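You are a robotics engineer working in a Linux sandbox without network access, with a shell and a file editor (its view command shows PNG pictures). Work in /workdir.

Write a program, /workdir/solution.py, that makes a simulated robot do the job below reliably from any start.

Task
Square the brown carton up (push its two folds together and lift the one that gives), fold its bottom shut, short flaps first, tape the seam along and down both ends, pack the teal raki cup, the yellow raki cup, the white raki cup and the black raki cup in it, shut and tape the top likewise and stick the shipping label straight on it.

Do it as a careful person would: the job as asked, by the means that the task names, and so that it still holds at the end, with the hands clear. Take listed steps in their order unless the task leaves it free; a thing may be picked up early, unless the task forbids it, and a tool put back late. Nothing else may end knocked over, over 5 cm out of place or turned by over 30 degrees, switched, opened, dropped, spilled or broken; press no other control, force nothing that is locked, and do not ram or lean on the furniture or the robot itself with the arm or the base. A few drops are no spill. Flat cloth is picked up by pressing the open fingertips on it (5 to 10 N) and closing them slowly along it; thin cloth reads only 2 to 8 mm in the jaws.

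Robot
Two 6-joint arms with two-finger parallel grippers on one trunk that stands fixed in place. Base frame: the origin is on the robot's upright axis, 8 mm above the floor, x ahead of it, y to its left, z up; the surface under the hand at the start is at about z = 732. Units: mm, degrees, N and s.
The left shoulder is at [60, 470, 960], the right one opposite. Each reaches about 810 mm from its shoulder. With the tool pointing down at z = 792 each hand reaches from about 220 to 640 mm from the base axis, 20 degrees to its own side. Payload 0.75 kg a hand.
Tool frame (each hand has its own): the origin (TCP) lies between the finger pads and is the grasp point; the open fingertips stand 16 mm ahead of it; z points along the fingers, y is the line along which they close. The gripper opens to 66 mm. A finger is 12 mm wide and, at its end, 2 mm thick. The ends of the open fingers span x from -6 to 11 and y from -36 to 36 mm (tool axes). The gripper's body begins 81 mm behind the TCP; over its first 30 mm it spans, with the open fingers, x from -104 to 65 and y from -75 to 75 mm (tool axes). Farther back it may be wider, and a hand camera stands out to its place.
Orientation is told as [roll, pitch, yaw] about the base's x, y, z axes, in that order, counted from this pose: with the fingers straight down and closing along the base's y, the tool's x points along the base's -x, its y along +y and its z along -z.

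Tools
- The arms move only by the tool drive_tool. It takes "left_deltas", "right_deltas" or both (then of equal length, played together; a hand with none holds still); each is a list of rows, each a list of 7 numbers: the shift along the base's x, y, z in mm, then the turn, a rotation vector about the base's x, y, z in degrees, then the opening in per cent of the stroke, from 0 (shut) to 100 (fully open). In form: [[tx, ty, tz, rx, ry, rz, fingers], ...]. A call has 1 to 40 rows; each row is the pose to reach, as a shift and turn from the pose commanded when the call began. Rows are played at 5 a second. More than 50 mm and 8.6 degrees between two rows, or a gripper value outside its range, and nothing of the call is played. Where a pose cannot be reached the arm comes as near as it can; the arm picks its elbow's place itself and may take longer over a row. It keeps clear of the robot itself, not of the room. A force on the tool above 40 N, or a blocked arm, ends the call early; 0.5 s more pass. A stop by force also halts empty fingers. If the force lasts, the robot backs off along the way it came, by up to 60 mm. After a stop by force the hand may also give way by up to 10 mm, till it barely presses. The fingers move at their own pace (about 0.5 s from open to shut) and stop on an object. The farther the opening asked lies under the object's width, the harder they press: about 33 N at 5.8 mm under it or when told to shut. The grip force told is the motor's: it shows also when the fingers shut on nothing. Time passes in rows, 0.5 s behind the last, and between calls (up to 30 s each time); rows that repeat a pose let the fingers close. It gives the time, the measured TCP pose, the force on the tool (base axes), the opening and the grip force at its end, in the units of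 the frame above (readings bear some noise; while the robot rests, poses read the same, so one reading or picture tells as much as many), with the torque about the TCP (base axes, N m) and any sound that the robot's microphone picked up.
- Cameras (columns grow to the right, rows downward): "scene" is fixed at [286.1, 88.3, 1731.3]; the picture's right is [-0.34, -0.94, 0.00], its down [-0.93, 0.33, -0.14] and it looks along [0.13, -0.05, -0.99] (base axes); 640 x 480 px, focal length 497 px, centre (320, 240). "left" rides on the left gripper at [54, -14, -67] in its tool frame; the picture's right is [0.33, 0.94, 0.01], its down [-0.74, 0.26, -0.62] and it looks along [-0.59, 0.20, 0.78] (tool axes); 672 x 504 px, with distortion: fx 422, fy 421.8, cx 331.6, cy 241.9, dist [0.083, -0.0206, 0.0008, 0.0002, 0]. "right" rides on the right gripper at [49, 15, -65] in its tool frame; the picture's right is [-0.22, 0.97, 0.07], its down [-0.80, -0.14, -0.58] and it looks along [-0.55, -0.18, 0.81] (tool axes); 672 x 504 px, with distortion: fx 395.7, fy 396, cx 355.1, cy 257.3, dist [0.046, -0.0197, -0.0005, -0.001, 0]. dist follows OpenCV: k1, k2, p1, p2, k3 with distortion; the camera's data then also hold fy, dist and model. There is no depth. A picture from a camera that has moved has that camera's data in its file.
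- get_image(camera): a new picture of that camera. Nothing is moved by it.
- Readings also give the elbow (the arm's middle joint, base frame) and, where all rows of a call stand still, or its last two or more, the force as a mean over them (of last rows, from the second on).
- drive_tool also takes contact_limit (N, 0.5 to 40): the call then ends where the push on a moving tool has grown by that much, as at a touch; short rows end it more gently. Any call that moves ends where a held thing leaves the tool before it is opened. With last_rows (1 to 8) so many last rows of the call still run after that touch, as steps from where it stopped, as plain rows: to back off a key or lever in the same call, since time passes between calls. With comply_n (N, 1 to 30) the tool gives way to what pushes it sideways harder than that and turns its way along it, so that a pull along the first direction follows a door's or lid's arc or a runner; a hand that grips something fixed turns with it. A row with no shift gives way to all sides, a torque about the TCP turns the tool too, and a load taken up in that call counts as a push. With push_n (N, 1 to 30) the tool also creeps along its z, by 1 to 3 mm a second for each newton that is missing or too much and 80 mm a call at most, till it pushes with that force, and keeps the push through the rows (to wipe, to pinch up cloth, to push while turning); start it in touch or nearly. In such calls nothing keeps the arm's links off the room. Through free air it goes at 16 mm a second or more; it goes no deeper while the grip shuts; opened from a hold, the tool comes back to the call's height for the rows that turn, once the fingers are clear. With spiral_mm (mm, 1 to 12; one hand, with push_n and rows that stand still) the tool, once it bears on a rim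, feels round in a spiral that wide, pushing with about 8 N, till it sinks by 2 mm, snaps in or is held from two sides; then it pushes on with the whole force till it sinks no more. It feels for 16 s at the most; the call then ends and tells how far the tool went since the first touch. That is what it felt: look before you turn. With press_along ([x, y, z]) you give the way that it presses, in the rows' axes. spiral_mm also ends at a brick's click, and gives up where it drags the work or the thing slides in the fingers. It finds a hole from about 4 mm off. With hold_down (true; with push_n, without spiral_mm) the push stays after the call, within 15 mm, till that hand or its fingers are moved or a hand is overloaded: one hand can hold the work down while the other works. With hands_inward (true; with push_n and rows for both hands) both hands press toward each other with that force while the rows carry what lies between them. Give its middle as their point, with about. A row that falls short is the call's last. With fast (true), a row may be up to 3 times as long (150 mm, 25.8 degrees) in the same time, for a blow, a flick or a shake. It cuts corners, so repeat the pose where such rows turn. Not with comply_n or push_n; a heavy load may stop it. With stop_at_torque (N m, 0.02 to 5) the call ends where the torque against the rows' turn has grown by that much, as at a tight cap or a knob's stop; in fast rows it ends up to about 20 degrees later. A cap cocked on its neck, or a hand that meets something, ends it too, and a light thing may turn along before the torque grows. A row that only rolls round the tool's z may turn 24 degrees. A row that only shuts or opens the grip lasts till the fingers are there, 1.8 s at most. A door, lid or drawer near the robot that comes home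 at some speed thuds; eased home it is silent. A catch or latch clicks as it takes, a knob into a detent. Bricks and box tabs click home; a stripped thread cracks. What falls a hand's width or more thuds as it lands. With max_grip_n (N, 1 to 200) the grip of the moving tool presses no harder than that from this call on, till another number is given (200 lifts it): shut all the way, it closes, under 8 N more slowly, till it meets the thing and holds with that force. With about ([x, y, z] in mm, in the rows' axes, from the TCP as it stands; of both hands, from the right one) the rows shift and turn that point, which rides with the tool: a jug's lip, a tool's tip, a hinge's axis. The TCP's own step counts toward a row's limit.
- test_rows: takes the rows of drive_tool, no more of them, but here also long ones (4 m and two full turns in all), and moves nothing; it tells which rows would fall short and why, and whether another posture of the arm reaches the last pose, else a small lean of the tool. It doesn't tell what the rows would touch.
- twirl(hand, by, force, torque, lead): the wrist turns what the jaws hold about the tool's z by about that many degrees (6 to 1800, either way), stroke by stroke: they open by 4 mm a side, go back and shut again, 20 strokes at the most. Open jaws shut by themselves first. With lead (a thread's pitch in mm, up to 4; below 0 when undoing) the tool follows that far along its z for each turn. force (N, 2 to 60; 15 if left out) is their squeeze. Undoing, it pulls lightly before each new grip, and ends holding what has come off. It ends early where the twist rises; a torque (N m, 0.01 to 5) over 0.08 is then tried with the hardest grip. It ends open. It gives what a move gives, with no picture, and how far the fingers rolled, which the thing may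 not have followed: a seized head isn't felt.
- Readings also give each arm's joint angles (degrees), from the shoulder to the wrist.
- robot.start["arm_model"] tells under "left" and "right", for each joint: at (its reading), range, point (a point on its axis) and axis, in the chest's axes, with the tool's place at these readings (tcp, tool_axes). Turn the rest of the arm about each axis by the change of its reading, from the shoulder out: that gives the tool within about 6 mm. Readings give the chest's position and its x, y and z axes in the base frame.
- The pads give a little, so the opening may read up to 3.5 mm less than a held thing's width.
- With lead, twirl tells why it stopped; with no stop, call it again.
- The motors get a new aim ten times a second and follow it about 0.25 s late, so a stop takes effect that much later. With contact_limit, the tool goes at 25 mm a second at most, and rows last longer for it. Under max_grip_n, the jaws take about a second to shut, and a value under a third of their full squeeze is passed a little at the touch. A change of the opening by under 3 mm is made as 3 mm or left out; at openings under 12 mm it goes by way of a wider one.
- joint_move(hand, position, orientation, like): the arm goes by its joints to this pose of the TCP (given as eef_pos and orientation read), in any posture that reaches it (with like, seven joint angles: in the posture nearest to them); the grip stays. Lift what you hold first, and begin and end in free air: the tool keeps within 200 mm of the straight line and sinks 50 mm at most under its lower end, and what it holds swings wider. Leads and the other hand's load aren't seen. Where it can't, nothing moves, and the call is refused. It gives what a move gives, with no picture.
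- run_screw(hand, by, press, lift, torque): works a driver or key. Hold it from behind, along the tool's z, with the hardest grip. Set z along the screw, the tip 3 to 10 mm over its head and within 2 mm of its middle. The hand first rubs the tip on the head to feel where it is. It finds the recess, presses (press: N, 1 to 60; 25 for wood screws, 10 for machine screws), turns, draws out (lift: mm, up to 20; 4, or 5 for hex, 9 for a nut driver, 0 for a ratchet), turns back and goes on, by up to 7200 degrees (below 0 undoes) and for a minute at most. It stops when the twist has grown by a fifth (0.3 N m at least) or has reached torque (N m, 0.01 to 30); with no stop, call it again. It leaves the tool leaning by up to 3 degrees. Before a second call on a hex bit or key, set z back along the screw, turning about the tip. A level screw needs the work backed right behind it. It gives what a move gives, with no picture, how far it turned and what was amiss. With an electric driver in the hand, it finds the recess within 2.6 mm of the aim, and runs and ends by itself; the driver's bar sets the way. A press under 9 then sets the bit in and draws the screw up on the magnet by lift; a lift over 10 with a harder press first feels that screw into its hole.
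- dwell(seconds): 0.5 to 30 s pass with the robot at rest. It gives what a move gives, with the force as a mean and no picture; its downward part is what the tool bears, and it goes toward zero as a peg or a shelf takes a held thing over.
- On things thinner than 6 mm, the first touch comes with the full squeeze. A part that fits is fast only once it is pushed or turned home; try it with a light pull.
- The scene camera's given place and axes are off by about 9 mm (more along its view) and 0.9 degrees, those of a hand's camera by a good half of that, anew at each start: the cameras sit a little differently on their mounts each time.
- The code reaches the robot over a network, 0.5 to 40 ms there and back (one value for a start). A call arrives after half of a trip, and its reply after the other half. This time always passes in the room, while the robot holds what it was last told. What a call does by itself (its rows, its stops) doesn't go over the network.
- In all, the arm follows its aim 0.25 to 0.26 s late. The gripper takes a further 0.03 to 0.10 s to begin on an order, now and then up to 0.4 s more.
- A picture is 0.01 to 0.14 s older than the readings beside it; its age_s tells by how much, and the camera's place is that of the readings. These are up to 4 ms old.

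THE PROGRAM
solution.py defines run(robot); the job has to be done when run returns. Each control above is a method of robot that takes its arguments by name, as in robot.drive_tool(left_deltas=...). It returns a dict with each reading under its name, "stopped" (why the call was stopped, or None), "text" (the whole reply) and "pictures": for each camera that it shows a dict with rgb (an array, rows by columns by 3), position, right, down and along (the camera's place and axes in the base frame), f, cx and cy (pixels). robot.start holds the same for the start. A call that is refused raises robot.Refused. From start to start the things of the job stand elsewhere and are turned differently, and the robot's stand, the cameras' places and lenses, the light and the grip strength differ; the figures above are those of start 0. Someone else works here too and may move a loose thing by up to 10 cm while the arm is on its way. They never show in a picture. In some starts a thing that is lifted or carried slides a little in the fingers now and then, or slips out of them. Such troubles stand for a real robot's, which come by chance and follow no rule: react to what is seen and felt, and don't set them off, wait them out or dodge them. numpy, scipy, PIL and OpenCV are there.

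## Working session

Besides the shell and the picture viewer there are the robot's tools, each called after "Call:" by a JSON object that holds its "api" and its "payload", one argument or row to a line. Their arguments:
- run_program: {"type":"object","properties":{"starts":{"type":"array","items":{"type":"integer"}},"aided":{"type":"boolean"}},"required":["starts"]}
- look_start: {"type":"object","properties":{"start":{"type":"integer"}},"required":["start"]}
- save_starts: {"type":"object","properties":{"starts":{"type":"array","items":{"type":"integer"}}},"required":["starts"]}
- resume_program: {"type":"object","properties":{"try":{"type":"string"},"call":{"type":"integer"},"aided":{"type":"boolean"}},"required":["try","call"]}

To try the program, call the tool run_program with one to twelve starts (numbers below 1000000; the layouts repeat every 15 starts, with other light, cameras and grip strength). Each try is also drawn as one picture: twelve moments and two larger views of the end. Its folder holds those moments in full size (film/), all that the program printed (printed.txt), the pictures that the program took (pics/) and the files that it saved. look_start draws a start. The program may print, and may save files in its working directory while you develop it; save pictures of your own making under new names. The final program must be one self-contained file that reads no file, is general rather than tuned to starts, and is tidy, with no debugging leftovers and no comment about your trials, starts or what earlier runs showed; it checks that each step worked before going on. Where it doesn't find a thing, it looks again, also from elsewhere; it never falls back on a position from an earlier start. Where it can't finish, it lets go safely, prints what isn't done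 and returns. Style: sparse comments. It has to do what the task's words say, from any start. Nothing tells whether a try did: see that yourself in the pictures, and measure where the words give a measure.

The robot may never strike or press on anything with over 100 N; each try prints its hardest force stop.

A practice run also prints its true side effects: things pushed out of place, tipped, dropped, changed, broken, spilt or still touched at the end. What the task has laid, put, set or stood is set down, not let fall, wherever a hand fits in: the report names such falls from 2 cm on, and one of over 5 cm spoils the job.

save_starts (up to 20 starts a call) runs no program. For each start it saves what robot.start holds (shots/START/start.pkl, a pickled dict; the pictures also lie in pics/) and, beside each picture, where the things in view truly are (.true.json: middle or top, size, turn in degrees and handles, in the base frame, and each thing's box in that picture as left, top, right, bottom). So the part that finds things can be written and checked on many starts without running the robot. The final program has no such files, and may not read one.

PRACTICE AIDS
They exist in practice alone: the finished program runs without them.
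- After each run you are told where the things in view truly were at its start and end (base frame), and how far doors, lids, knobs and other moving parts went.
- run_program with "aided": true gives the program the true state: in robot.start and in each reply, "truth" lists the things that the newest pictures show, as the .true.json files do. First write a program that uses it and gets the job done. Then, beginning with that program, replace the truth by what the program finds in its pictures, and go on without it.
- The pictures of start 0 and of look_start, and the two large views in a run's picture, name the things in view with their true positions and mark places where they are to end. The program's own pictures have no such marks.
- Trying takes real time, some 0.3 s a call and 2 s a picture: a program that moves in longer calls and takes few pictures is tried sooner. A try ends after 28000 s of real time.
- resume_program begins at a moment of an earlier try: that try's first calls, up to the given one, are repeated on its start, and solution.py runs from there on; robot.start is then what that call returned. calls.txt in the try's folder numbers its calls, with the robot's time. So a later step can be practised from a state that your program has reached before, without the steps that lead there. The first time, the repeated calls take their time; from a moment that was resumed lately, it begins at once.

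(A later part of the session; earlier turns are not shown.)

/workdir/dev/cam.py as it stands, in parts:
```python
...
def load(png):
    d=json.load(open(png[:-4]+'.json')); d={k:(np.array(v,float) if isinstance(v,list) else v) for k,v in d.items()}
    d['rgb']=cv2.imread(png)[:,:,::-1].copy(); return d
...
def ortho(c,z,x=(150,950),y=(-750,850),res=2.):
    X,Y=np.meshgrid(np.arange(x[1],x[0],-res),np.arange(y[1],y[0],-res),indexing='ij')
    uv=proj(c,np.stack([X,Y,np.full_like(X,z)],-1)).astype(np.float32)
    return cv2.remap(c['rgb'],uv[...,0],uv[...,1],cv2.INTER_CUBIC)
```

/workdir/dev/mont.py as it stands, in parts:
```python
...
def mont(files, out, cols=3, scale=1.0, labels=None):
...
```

View /workdir/view/a.png

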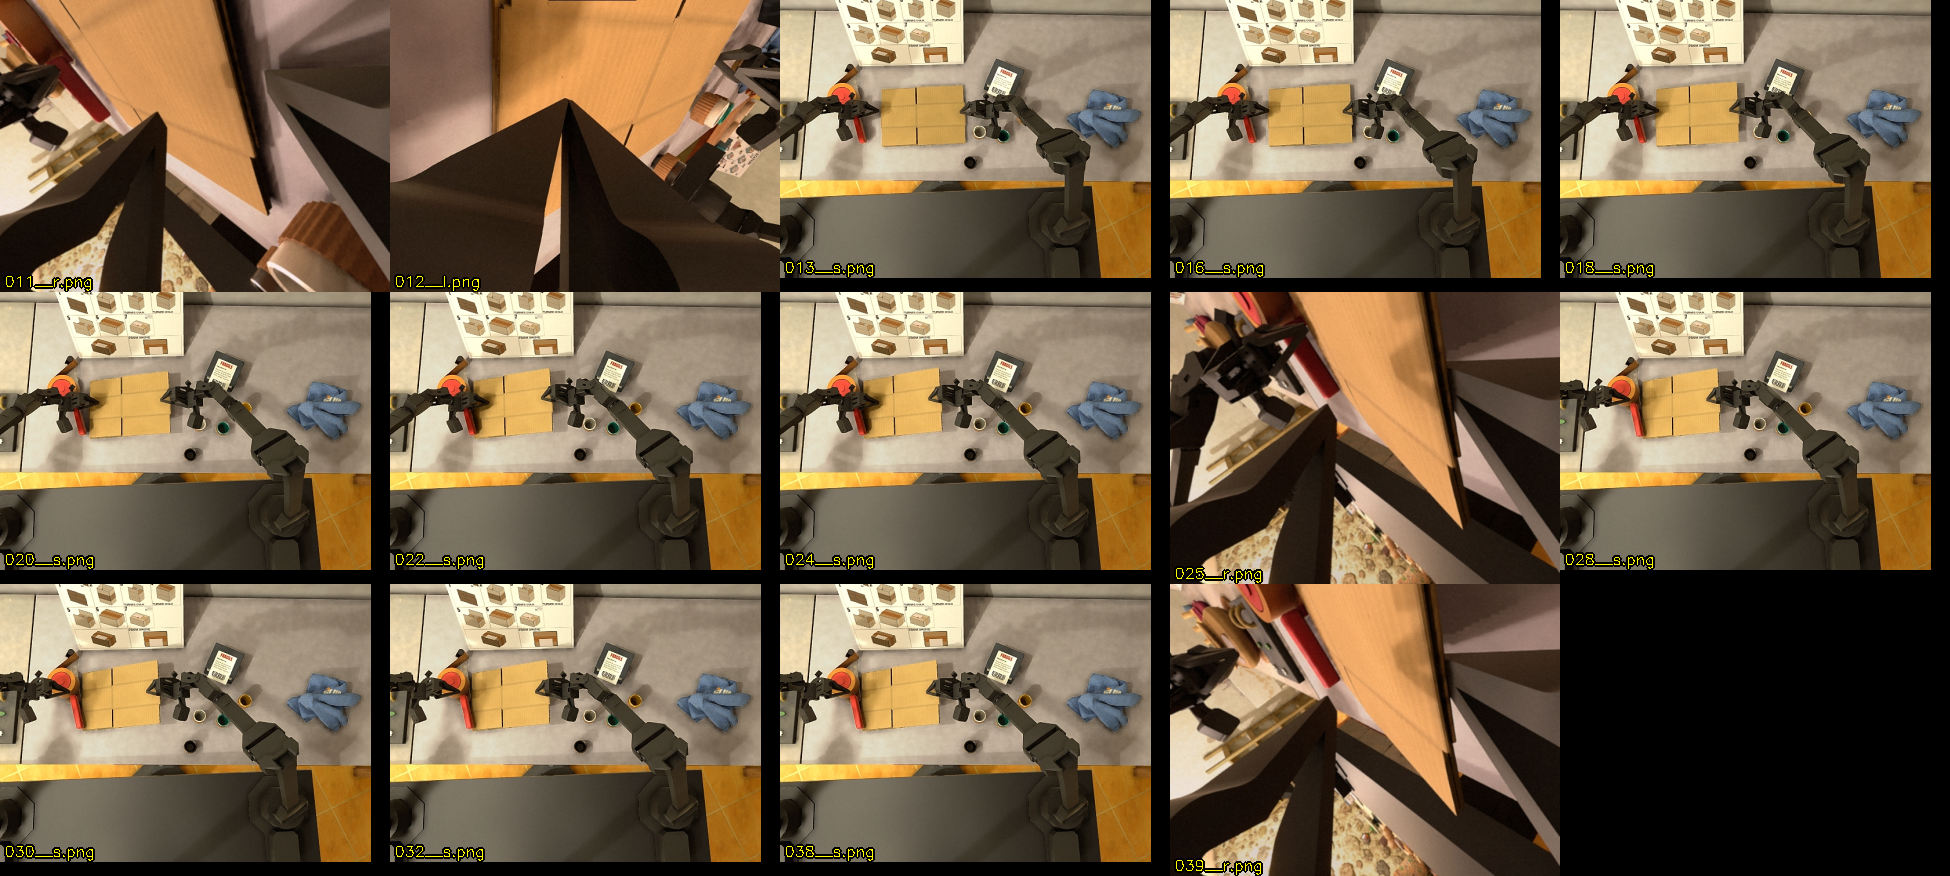

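```bash
cd /workdir && ls && cat src/10_geometry.py && cat src/20_arm.py
```

```text
dev
exp
pics
runs
shots
solution.py
src
start0
view
import cv2
import numpy as np
from scipy import ndimage, sparse
from scipy.optimize import least_squares
from scipy.spatial.transform import Rotation

X, Y, Z = np.eye(3)


class Failed(Exception):
    """A step of the job could not be done."""


# ---------------------------------------------------------------- geometry

def sin(degrees):
    return np.sin(np.radians(degrees))


def cos(degrees):
    return np.cos(np.radians(degrees))


def atan2(y, x):
    return np.degrees(np.arctan2(y, x))


def wrap(degrees, period=360):
    return (degrees + period / 2) % period - period / 2


def norm(v):
    return np.linalg.norm(v, axis=-1)


def unit(v):
    v = np.asarray(v, float)
    return v / np.maximum(norm(v), 1e-9)[..., None]


def vec(*values):
    return np.array(values, float)


def shift(*v):
    T = np.eye(4)
    T[:3, 3] = v[0] if len(v) == 1 else v
    return T


def turn(axis, degrees):
    """A turn about coordinate axis 0, 1 or 2."""
    i, j = (axis + 1) % 3, (axis + 2) % 3
    T = np.eye(4)
    T[i, i] = T[j, j] = cos(degrees)
    T[j, i] = sin(degrees)
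    T[i, j] = -T[j, i]
    return T


def spin(rotvec):
    T = np.eye(4)
    T[:3, :3] = cv2.Rodrigues(np.radians(np.asarray(rotvec, float)))[0]
    return T


def inv(T):
    return np.linalg.inv(T)


def at(T, points):
    return np.asarray(points, float) @ T[:3, :3].T + T[:3, 3]


def along(T, directions):
    return np.asarray(directions, float) @ T[:3, :3].T


def origin(T):
    return T[:3, 3].copy()


def heading(T):
    return atan2(T[1, 0], T[0, 0])


def frame(point, z, x):
    """The pose at point with that z axis and its x axis as near to x as can be."""
    z = unit(z)
    x = unit(x - z * np.dot(x, z))
    T = shift(point)
    T[:3, :3] = np.c_[x, np.cross(z, x), z]
    return T


def difference(A, B):
    """The shift and the turn, in base axes, that take pose A to pose B."""
    turned = Rotation.from_matrix(B[:3, :3] @ A[:3, :3].T).as_rotvec(degrees=True)
    return np.r_[B[:3, 3] - A[:3, 3], turned]


def nudged(T, delta):
    out = spin(delta[3:]) @ T
    out[:3, 3] = T[:3, 3] + delta[:3]
    return out
# -------------------------------------------------------------------- arms

UPPER_ARM = vec(59.55, 0, 300)
FOREARM = 300.0
HAND = 199.8
STROKE = 66.0
TIP = vec(1.5, 0, 16)
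LIMITS = np.array([[-175, 175], [-104, 70], [2, 178], [-175, 175], [-105, 126], [-175, 175]])
# The soft joints: degrees lost to friction, and degrees per N m of own weight and of load.
LAG = vec(0.23, 0.72, 0.46, 0.12, 0.08, 0.33)
SAG = vec(0, 0.165, 0.14, 0.7, 0.35, 0)
GIVE = vec(1.1, 0.2, 0.22, 0.8, 0.45, 1.5)


class Arm:
    """One arm's kinematics. Joint angles are the motors', poses are the true ones."""

    def __init__(self, name, start):
        self.name = name
        self.sign = -1 if name == "left" else 1
        self.shoulder = np.add(start["chest position"], start["arm_model"][name]["point"][1])
        self.offsets = np.zeros(6)
        self.base_error = np.zeros(3)
        self.camera_error = np.zeros(6)
        self.sense = np.zeros(6)
        self.read(start)
        self.opening = self.width
        self.push = np.zeros(6)
        self.load = None
        self.goal = self.q
        self.aim = self.command(self.q, self.sense, self.push)

    def links(self, q):
        upper = shift(self.shoulder) @ turn(2, self.sign * q[0]) @ turn(1, q[1])
        fore = upper @ shift(UPPER_ARM) @ turn(1, q[2])
        wrist = fore @ shift(0, 0, FOREARM) @ turn(2, self.sign * q[3])
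        tool = wrist @ turn(1, q[4]) @ turn(2, self.sign * q[5]) @ shift(0, 0, HAND)
        return upper, fore, wrist, tool

    def solve(self, T, near):
        """The ideal arm's joint angles for a pose, with the wrist nearest to near."""
        w = at(T, [0, 0, -HAND]) - self.shoulder
        a, b = norm(UPPER_ARM), FOREARM
        d = np.clip(norm(w), 50, a + b - 1e-3)
        waist, lean = atan2(w[1], w[0]), atan2(norm(w[:2]), w[2])
        upper = lean - np.degrees(np.arccos((a * a + d * d - b * b) / (2 * a * d)))
        fore = lean + np.degrees(np.arccos((b * b + d * d - a * a) / (2 * b * d)))
        upper -= atan2(UPPER_ARM[0], UPPER_ARM[2])
        M = (turn(2, waist) @ turn(1, fore)).T @ T
        roll, twist = atan2(M[1, 2], M[0, 2]), atan2(M[2, 1], -M[2, 0])
        bend = atan2(norm(M[:2, 2]), M[2, 2])
        s = self.sign
        both = [vec(s * waist, upper, fore - upper, s * roll, bend, s * twist),
                vec(s * waist, upper, fore - upper, wrap(s * roll + 180), -bend, wrap(s * twist + 180))]
        return min(both, key=lambda q: np.abs(q - near)[3:].sum())

    def fk(self, q):
        return shift(self.base_error) @ self.links(q + self.offsets)[3]

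    def ik(self, T, near=None):
        if near is None:
            near = vec(0, 0, 0, 0, 1e4, 0)
        return self.solve(shift(-self.base_error) @ T, near) - self.offsets

    @staticmethod
    def margin(q):
        """Degrees left to the nearest joint stop or to the stretched elbow."""
        return min((q - LIMITS[:, 0]).min(), (LIMITS[:, 1] - q).min(), q[2] - 16)

    def command(self, q, sense, push):
        """The pose to ask for so that the joints come to q and the tool exerts push (N, N mm)."""
        upper, fore, wrist, tool = self.links(q)
        s = self.sign
        axes = np.array([s * Z, upper[:3, 1], upper[:3, 1], s * fore[:3, 2], wrist[:3, 1], s * tool[:3, 2]])
        pivots = np.array([origin(T) for T in (upper, upper, fore, wrist, wrist, wrist)])

        def torque(point, force, last=5):
            return (np.cross(point - pivots, force) * axes).sum(1) * (np.arange(6) <= last) / 1000

        weight = (torque(at(upper, [21, 0, 228]), -7.8 * Z, 1) + torque(at(fore, [0, 0, 187]), -7.2 * Z, 2)
                  + torque(at(tool, [-10, 0, -95]), -7.8 * Z))
        load = torque(origin(tool), push[:3]) + axes @ push[3:] / 1000
        if self.load:
            load += torque(at(tool, self.load[1]), self.load[0] * Z)
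        return self.links(q - SAG * weight + LAG * sense + GIVE * load)[3]

    def read(self, reply):
        name = self.name
        told = shift(reply[name + "_eef_pos"])
        turned = Rotation.from_euler("xyz", reply[name + "_orientation"], degrees=True)
        told[:3, :3] = turned.as_matrix() @ np.diag([-1, 1, -1])
        self.told = told
        self.q = self.solve(told, np.delete(reply[name + "_joint angles"], 2))
        self.width = reply[name + "_width"]
        self.force = np.array(reply[name + "_ft_force"])

    @property
    def pose(self):
        return self.fk(self.q)

    @property
    def target(self):
        return self.fk(self.goal)


class Motion:
    """Plays paths of (joint angles, opening, push) on one arm or on both."""

    def __init__(self, robot):
        self.robot = robot
        self.left, self.right = self.arms = [Arm(name, robot.start) for name in ("left", "right")]
        self.reply = robot.start

    def take(self, reply):
        self.reply = reply
        for arm in self.arms:
            arm.read(reply)

    def play(self, paths, **options):
        """Returns why the motion was stopped, or None."""
        count = max(len(path) for path in paths.values())
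        state = {arm: (arm.aim, arm.goal, arm.sense, arm.opening, arm.push) for arm in paths}
        rows = []
        for k in range(count):
            before, state = state, {}
            for arm, path in paths.items():
                q, opening, push = path[min(k, len(path) - 1)]
                sense = np.clip(before[arm][2] + (q - before[arm][1]) / 0.08, -1, 1)
                state[arm] = (arm.command(q, sense, push), q, sense, opening, push)
            jumps = {arm: difference(before[arm][0], state[arm][0]) for arm in paths}
            parts = int(max(max(norm(d[:3]) / 48, norm(d[3:]) / 8.3) for d in jumps.values())) + 1
            rows += [{arm: (nudged(before[arm][0], jumps[arm] * i / parts),) + state[arm][1:] for arm in paths}
                     for i in range(1, parts + 1)]
        for first in range(0, len(rows), 40):
            batch = rows[first:first + 40]
            deltas = {arm.name + "_deltas": [
                np.r_[difference(arm.aim, row[arm][0]), np.clip(row[arm][3] / STROKE * 100, 0, 100)].tolist()
                for row in batch] for arm in paths}
            self.take(self.robot.drive_tool(**deltas, **options))
            stopped = self.reply["stopped"]
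            for arm in paths:
                arm.aim, arm.goal, arm.sense, arm.opening, arm.push = batch[-1][arm]
                if stopped:
                    arm.aim, arm.goal, arm.push = arm.told, arm.q, np.zeros(6)
                elif arm.name + " hand out of reach" in self.reply["text"]:
                    arm.aim = arm.command(arm.q, arm.sense, arm.push)
            if stopped:
                return stopped
        return None

    def line(self, arm, poses, step=25, opening=None, push=None, count=None):
        """A path along straight lines through the poses, step mm a row."""
        poses = [poses] if isinstance(poses, np.ndarray) else poses
        opening = arm.opening if opening is None else opening
        push = np.zeros(6) if push is None else np.r_[push, 0, 0, 0][:6]
        here, q, path = arm.target, arm.goal, []
        for T in poses:
            d = difference(here, T)
            n = count or int(max(norm(d[:3]), 4 * norm(d[3:])) / step) + 1
            for k in range(1, n + 1):
                q = arm.ik(nudged(here, d * k / n), q)
                path.append((q, opening, push))
            here = T
        return path

    def sweep(self, arm, q, opening=None, step=7):
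        """A path by the joints."""
        opening = arm.opening if opening is None else opening
        n = int(np.abs(q - arm.goal).max() / step) + 1
        return [(arm.goal + (q - arm.goal) * k / n, opening, np.zeros(6)) for k in range(1, n + 1)]

    def move(self, arm, poses, step=25, opening=None, push=None, **options):
        return self.play({arm: self.line(arm, poses, step, opening, push)}, **options)

    def grip(self, arm, opening, **options):
        return self.play({arm: [(arm.goal, opening, arm.push)] * 3}, **options)

    def settle(self, *arms, within=1.2, tries=4):
        """Corrects what is left between the hands and their goals."""
        for attempt in range(tries):
            off = [arm for arm in arms if norm(difference(arm.pose, arm.target) * [1, 1, 1, 1.5, 1.5, 1.5]) > within]
            if not off:
                return
            paths = {arm: [(arm.goal, arm.opening, arm.push)] * 2 for arm in off}
            for arm in off:
                arm.aim, arm.goal = arm.command(arm.q, arm.sense, arm.push), arm.q
                if attempt:
                    arm.sense = np.sign(paths[arm][0][0] - arm.q)
                    arm.aim = arm.command(arm.q, arm.sense, arm.push)
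            if self.play(paths):
                return
```

```bash
cd /workdir && cat dev/build.py && cat dev/hooks.py && cat exp/sq.py && cat dev/last.sh && cat dev/cam.py && ls runs shots/7 shots/7/pics
```

```text
import sys,glob
parts=[open(f).read().strip('\n') for f in sorted(glob.glob('/workdir/src/*.py'))]
if len(sys.argv)>1: parts+=[open('/workdir/dev/hooks.py').read()]+[open(f).read() for f in sys.argv[1:]]
open('/workdir/solution.py','w').write('\n\n\n'.join(parts)+'\n')
open('/workdir/dev/lib.py','w').write('\n\n\n'.join([open(f).read() for f in sorted(glob.glob('/workdir/src/*.py'))]+[open('/workdir/dev/hooks.py').read()]))
# dev helpers, appended to the built program in experiments
import os, sys, json, pickle, time
np.set_printoptions(precision=1,suppress=True,linewidth=220)
class Spy:
    def __init__(s,robot):
        s.r=robot; s.start=robot.start; s.Refused=robot.Refused; s.n=0; s.truth={}; s.last=robot.start; s.note(robot.start); s.f=open('out.txt','w',buffering=1); s.k=0; s.name=None; s.stops=''
    def note(s,r):
        s.fresh={t['name'].replace('brown carton ',''):t for t in r.get('truth',[]) or []}; s.truth.update(s.fresh)
    def log(s,*a): print(f'#{s.n}',*a,file=s.f)
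    def __getattr__(s,name):
        fn=getattr(s.r,name)
        def call(**kw):
            s.n+=1; r=fn(**kw); s.note(r)
            if 'clock' in r: s.last=r
            ex=[l for l in r['text'].split('\n') if not l.startswith(('left_','right_','chest','clock','taken','stops so far')) and 'joints allow' not in l]
            if ex and name!='test_rows': s.log('>>',' | '.join(ex)[:230])
            if name=='get_image':
                c=r['pictures'][kw['camera']]; os.makedirs('my',exist_ok=True); nm=f"my/{s.n:03d}_{s.name or ''}{kw['camera'][0]}"; s.name=None
                cv2.imwrite(nm+'.png',c['rgb'][:,:,::-1])
                d={k:(v.tolist() if isinstance(v,np.ndarray) else v) for k,v in c.items() if k!='rgb'}; d['camera']=kw['camera']
                d['state']={k:v for k,v in s.last.items() if k not in('pictures','text','truth','arm_model')}; d['truth']=s.fresh
                json.dump(d,open(nm+'.json','w'))
            return r
        return call
    def pic(s,cam,name=''):
        s.name=name+'_'; return s.get_image(camera=cam)
    def angles(s):
        g=lambda n:('%4.0f'%s.fresh[n]['now'] if n in s.fresh else '   ?')
        return 'wall'+g('right wall')+g('left wall')+g('back wall')+' bot LRFB'+''.join(g(k+' bottom flap') for k in('left','right','front','back'))+' top'+''.join(g(k+' top flap') for k in('left','right','front','back'))
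    def box(s): return truth_box(s.fresh)
def truth_box(F):
    th=F['right wall']['now'] if 'right wall' in F else F['left wall']['now'] if 'left wall' in F else 180-F['back wall']['now'] if 'back wall' in F else 90
    c,n=np.cos(np.radians(th)),np.sin(np.radians(th)); d=np.array([c,0,n]); o=np.array([n,0,-c])*1.75
    A=np.array([-95,0,3.5]);B=np.array([95,0,3.5]); P=[];Q=[]
    M={('right wall','pivot'):B,('back wall','pivot'):B+140*d,('left wall','pivot'):A+140*d,('right wall','centre'):B+70*d+o,('left wall','centre'):A+70*d-o,('back wall','centre'):140*d+[0,0,5.25],('brown carton','centre'):[0,0,1.75]}
    for e,sg in(('top',1),('bottom',-1)):
        v=np.array([0,sg,0.])
        M[f'front {e} flap','pivot']=45.7*v+[0,0,1.75]; M[f'back {e} flap','pivot']=45.7*v+140*d+[0,0,5.25]
        M[f'left {e} flap','pivot']=41.7*v+A+70*d-o; M[f'right {e} flap','pivot']=41.7*v+B+70*d+o
    for (k,f),p in M.items():
        if k in F: P.append(p);Q.append(F[k][f])
    if len(P)<3: return None,th
    P=np.array(P,float);Q=np.array(Q,float); R=Rotation.align_vectors(Q-Q.mean(0),P-P.mean(0))[0].as_matrix()
    T=np.eye(4);T[:3,:3]=R;T[:3,3]=Q.mean(0)-R@P.mean(0); return T,th
def fmt(T): return 'None' if T is None else f"{T[:3,3].round().astype(int)}{Rotation.from_matrix(T[:3,:3]).as_euler('xyz',degrees=True).round().astype(int)}"
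def report(spy,m,tag,*arms):
    s=' '.join(f"{a.name[0].upper()} e{difference(a.target,a.pose)[:3].round().astype(int)} F{a.force.round().astype(int)} w{a.width:.0f}" for a in arms)
    spy.log(tag,spy.angles(),fmt(spy.box()[0]),s)
def usecal(m,s):
    cal=pickle.load(open('/workdir/dev/cal.pkl','rb'))
    for a in m.arms:
        z=cal[s,a.name]; a.offsets=z[:6]; a.base_error=z[6:9]; a.camera_error=z[9:]
def fork(C,th,g,phi,s):
    c=vec(95+140*cos(th),0,3.5+140*sin(th)); low=c-s*vec(cos(th),0,sin(th))+3.5*vec(sin(th),0,-cos(th))
    up=vec(-sin(phi),0,cos(phi))
    return C@frame(low+up*g/2,[-cos(phi),0,-sin(phi)],Y)@shift(-TIP)
def forkat(C,th,g=50):
    phi=max(40,th/2); s=(g*cos(phi)-3.5-3.5*cos(th))/max(sin(th),.1)
    return fork(C,th,g,phi,min(s,8+th*.4))
def run(robot):
    spy=Spy(robot); m=Motion(spy); usecal(m,7); L,R=m.arms
    C=shift(471.7,71,749.7)@turn(2,-90)
    stop=C@frame([-99,0,3],[cos(47),0,-sin(47)],Y)@shift(-TIP)
    up=shift(0,0,90)
    f0=C@shift(12,0,0)@inv(C)@fork(C,1.3,50,40,0)
    m.play({L:m.sweep(L,L.ik(up@stop),0),R:m.sweep(R,R.ik(up@f0),50)}); report(spy,m,'up',L,R); m.settle(L,R);  report(spy,m,'up',L,R); spy.log(L.q,R.q)
    up=shift(0,0,14)
    m.play({L:m.line(L,up@stop),R:m.line(R,up@f0)}); report(spy,m,'near',L,R); m.settle(L,R); report(spy,m,'near',L,R)
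    m.play({L:m.line(L,stop,3),R:m.line(R,f0,3)}); report(spy,m,'down',L,R)
    spy.pic('right');spy.pic('left');spy.pic('scene')
    m.move(R,fork(C,1.3,50,40,5),3); report(spy,m,'in',L,R)
    for a,b in((2,10),(10,25),(25,45),(45,65),(65,85)):
        m.move(R,[forkat(C,t) for t in np.arange(a+2,b+.1,2)],6); spy.pic('scene'); report(spy,m,f'th{b}',L,R)
    spy.pic('right')
    m.move(L,shift(0,70,120)@stop); report(spy,m,'Lout',L,R)
    for a,b in((85,100),(100,115),(115,130)):
        m.move(R,[forkat(C,t) for t in np.arange(a+3,b+.1,3)],6,push=[0,0,-3]); spy.pic('scene'); report(spy,m,f'th{b}',R)
    for a,b in((130,115),(115,100),(100,85),(85,70)):
        m.move(R,[shift(0,0,8)@forkat(C,t) for t in np.arange(a-3,b-.1,-3)],6); report(spy,m,f'th{b}',R)
    m.move(R,shift(0,-70,70)@R.target); spy.pic('scene'); report(spy,m,'off',R); spy.pic('right')
    m.take(spy.dwell(seconds=20)); report(spy,m,'dwell')
#!/bin/bash
# usage: last.sh [cols scale]
d=$(ls -d /workdir/runs/*/ | sort | tail -1); echo $d; cat $d/out.txt; grep -A12 Traceback $d/printed.txt | tail -8
python3 /workdir/dev/mont.py /workdir/view/a.png ${1:-4} ${2:-0.6} $d/my/*.png
import json, numpy as np, cv2
def load(png):
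    d=json.load(open(png[:-4]+'.json')); d={k:(np.array(v,float) if isinstance(v,list) else v) for k,v in d.items()}
    d['rgb']=cv2.imread(png)[:,:,::-1].copy(); return d
def KD(c):
    return np.array([[c['f'],0,c['cx']],[0,c.get('fy',c['f']),c['cy']],[0,0,1.]]), np.array(c.get('dist',np.zeros(5)),float)
def axes(c): return np.array([c['right'],c['down'],c['along']],float)
def proj(c,P):
    P=np.asarray(P,float); q=(P.reshape(-1,3)-c['position'])@axes(c).T
    K,D=KD(c); x=q[:,0]/q[:,2]; y=q[:,1]/q[:,2]; r2=np.minimum(x*x+y*y,2.0)
    k=1+D[0]*r2+D[1]*r2*r2
    xd=x*k+2*D[2]*x*y+D[3]*(r2+2*x*x); yd=y*k+D[2]*(r2+2*y*y)+2*D[3]*x*y
    return np.stack([K[0,0]*xd+K[0,2],K[1,1]*yd+K[1,2]],-1).reshape(P.shape[:-1]+(2,))
def ray(c,uv):
    K,D=KD(c); n=cv2.undistortPoints(np.array(uv,float).reshape(-1,1,2),K,D).reshape(-1,2)
    d=np.c_[n,np.ones(len(n))]@axes(c); return d/np.linalg.norm(d,axis=1,keepdims=True)
def onz(c,uv,z):
    d=ray(c,uv); return c['position']+d*((z-c['position'][2])/d[:,2:3])
def tri(obs):
    A=np.zeros((3,3));b=np.zeros(3)
    for c,uv in obs:
        d=ray(c,uv)[0]; M=np.eye(3)-np.outer(d,d); A+=M; b+=M@c['position']
    return np.linalg.solve(A,b)
def ortho(c,z,x=(150,950),y=(-750,850),res=2.):
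    X,Y=np.meshgrid(np.arange(x[1],x[0],-res),np.arange(y[1],y[0],-res),indexing='ij')
    uv=proj(c,np.stack([X,Y,np.full_like(X,z)],-1)).astype(np.float32)
    return cv2.remap(c['rgb'],uv[...,0],uv[...,1],cv2.INTER_CUBIC)
runs:
002_start0
003_start0
004_start1
005_start14
005_start3
005_start7
006_start7
007_start7
008_start7
009_start7

shots/7:
pics
start.pkl

shots/7/pics:
000_left.json
000_left.png
000_left.true.json
000_right.json
000_right.png
000_right.true.json
000_scene.json
000_scene.png
000_scene.true.json
```

View /workdir/start0/pics/000_scene.png

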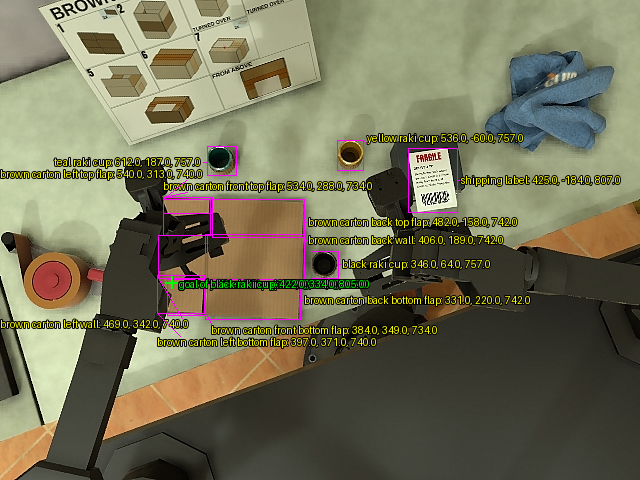

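```bash
cd /workdir && ls view runs/004_start1/my | head -100; cat shots/7/pics/000_scene.true.json | python3 -c "
import json,sys
d=json.load(sys.stdin)
for t in (d if isinstance(d,list) else d.get('things',d)): print(t)
"; cat runs/009_start7/printed.txt | head -30; cat dev/mont.py
```

```text
runs/004_start1/my:
s.json
s.png
v00.json
v00.png
v01.json
v01.png
v02.json
v02.png
v03.json
v03.png
v04.json
v04.png
v05.json
v05.png
v06.json
v06.png
v07.json
v07.png
v08.json
v08.png
v09.json
v09.png
v10.json
v10.png
v11.json
v11.png
v12.json
v12.png

view:
a.png
b.png
{'name': 'brown carton', 'centre': [472.0, 71.0, 751.0], 'size': [190.0, 91.0, 4.0], 'yaw': -90.0, 'tilt': 0, 'foot_top_z': [750.0, 753.0]}
{'name': 'teal raki cup', 'centre': [374.0, -305.0, 774.0], 'size': [47.0, 45.0, 49.0], 'yaw': -58.0, 'tilt': 0, 'foot_top_z': [750.0, 799.0], 'box': [372, 224, 396, 248]}
{'name': 'brown carton inside', 'top': [432.0, 71.0, 823.0], 'size': [178.0, 128.0], 'yaw': -90.0}
{'name': 'yellow raki cup', 'centre': [446.0, -394.0, 774.0], 'size': [47.0, 45.0, 49.0], 'yaw': 70.0, 'tilt': 0, 'foot_top_z': [750.0, 799.0], 'box': [409, 192, 434, 215]}
{'name': 'white raki cup', 'centre': [393.0, -216.0, 774.0], 'size': [47.0, 45.0, 49.0], 'yaw': 126.0, 'tilt': 0, 'foot_top_z': [750.0, 799.0], 'box': [332, 216, 355, 241]}
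{'name': 'black raki cup', 'centre': [278.0, -176.0, 774.0], 'size': [47.0, 45.0, 49.0], 'yaw': 14.0, 'tilt': 0, 'foot_top_z': [750.0, 799.0], 'box': [316, 269, 340, 293]}
{'name': 'shipping label', 'centre': [570.0, -307.0, 825.0], 'size': [76.0, 114.0, 0.0], 'yaw': -116.0, 'tilt': 0, 'foot_top_z': [824.0, 826.0], 'box': [357, 115, 409, 173]}
{'name': 'brown carton left bottom flap', 'centre': [394.0, 96.0, 758.0], 'handles': [[367.0, 73.0, 759.0]], 'moves': 'turns', 'axis': [0.01, -1.0, 0.03], 'pivot': [430.0, 96.0, 758.0], 'now': 0.0, 'shut_open': [90.0, 0.0], 'box': [180, 223, 235, 251]}
{'name': 'brown carton front bottom flap', 'centre': [390.0, 70.0, 751.0], 'handles': [[363.0, 101.0, 751.0]], 'moves': 'turns', 'axis': [-0.01, 1.0, 0.0], 'pivot': [426.0, 71.0, 751.0], 'now': 0.0, 'shut_open': [90.0, 0.0], 'box': [180, 246, 248, 253]}
{'name': 'brown carton back bottom flap', 'centre': [391.0, -69.0, 760.0], 'handles': [[364.0, -100.0, 760.0]], 'moves': 'turns', 'axis': [0.01, -1.0, 0.0], 'pivot': [427.0, -69.0, 760.0], 'now': 0.0, 'shut_open': [90.0, 0.0], 'box': [238, 216, 320, 250]}
{'name': 'brown carton left wall', 'centre': [472.0, 96.0, 758.0], 'moves': 'turns', 'axis': [-1.0, -0.01, 0.0], 'pivot': [472.0, 26.0, 758.0], 'now': 2.0, 'shut_open': [90.0, 0.0], 'box': [174, 181, 236, 216]}
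{'name': 'brown carton back wall', 'centre': [473.0, -69.0, 760.0], 'moves': 'turns', 'axis': [-1.0, -0.01, 0.0], 'pivot': [473.0, -164.0, 758.0], 'now': 178.0, 'shut_open': [90.0, 0.0], 'box': [234, 176, 320, 219]}
{'name': 'label feeder', 'centre': [594.0, -319.0, 787.0], 'size': [120.0, 118.0, 75.0], 'yaw': -116.0, 'tilt': 0, 'foot_top_z': [750.0, 825.0], 'box': [351, 101, 422, 173]}
{'name': 'brown carton right wall', 'centre': [473.0, -94.0, 754.0], 'moves': 'turns', 'axis': [-1.0, -0.01, 0.0], 'pivot': [472.0, -24.0, 753.0], 'now': 2.0, 'shut_open': [90.0, 0.0]}
{'name': 'brown carton left top flap', 'centre': [549.0, 97.0, 758.0], 'handles': [[576.0, 97.0, 758.0]], 'moves': 'turns', 'axis': [-0.01, 1.0, -0.03], 'pivot': [513.0, 96.0, 758.0], 'now': 0.0, 'shut_open': [90.0, 0.0], 'box': [175, 152, 234, 185]}
{'name': 'brown carton front top flap', 'centre': [553.0, 71.0, 751.0], 'handles': [[580.0, 72.0, 751.0]], 'moves': 'turns', 'axis': [0.01, -1.0, 0.0], 'pivot': [517.0, 71.0, 751.0], 'now': 0.0, 'shut_open': [90.0, 0.0], 'box': [176, 151, 236, 180]}
import sys, cv2, numpy as np
def mont(files, out, cols=3, scale=1.0, labels=None):
    ims=[]
    for i,f in enumerate(files):
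        im=cv2.imread(f) if isinstance(f,str) else f
        im=cv2.resize(im,None,fx=scale,fy=scale,interpolation=cv2.INTER_AREA if scale<1 else cv2.INTER_CUBIC)
        lab=labels[i] if labels else (f.split('/')[-1] if isinstance(f,str) else str(i))
        cv2.putText(im,lab,(4,im.shape[0]-6),0,0.5,(0,0,0),3);cv2.putText(im,lab,(4,im.shape[0]-6),0,0.5,(0,255,255),1)
        ims.append(im)
    h=max(i.shape[0] for i in ims); w=max(i.shape[1] for i in ims)
    rows=(len(ims)+cols-1)//cols
    M=np.zeros((rows*h,cols*w,3),np.uint8)
    for k,im in enumerate(ims):
        r,c=divmod(k,cols); M[r*h:r*h+im.shape[0],c*w:c*w+im.shape[1]]=im
    cv2.imwrite(out,M)
if __name__=='__main__':
    mont(sys.argv[4:],sys.argv[1],int(sys.argv[2]),float(sys.argv[3]))
```

```bash
cd /workdir && python3 dev/mont.py view/a.png 3 0.8 runs/004_start1/my/v0[0-8].png; cat > dev/layouts.py <<'E'
import sys; sys.path.insert(0,'/workdir/dev')
from cam import *; from mont import mont
ims=[]
for s in range(15):
    c=load(f'/workdir/shots/{s}/pics/000_scene.png'); T=json.load(open(f'/workdir/shots/{s}/pics/000_scene.true.json'))
    z=[t for t in T if t['name']=='brown carton'][0]['foot_top_z'][0] if any(t['name']=='brown carton' for t in T) else 740
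    ims.append(ortho(c,z,x=(150,900),y=(-550,650),res=3.)[:,:,::-1].copy())
mont(ims,'/workdir/view/b.png',4,1.0,[str(s) for s in range(15)])
E
python3 dev/layouts.py
```

```text
Traceback (most recent call last):
  File "/workdir/dev/layouts.py", line 6, in <module>
    z=[t for t in T if t['name']=='brown carton'][0]['foot_top_z'][0] if any(t['name']=='brown carton' for t in T) else 740
                                                                         ~~~^^^^^^^^^^^^^^^^^^^^^^^^^^^^^^^^^^^^^^
  File "/workdir/dev/layouts.py", line 6, in <genexpr>
    z=[t for t in T if t['name']=='brown carton'][0]['foot_top_z'][0] if any(t['name']=='brown carton' for t in T) else 740
                                                                             ~^^^^^^^^
TypeError: string indices must be integers, not 'str'
```

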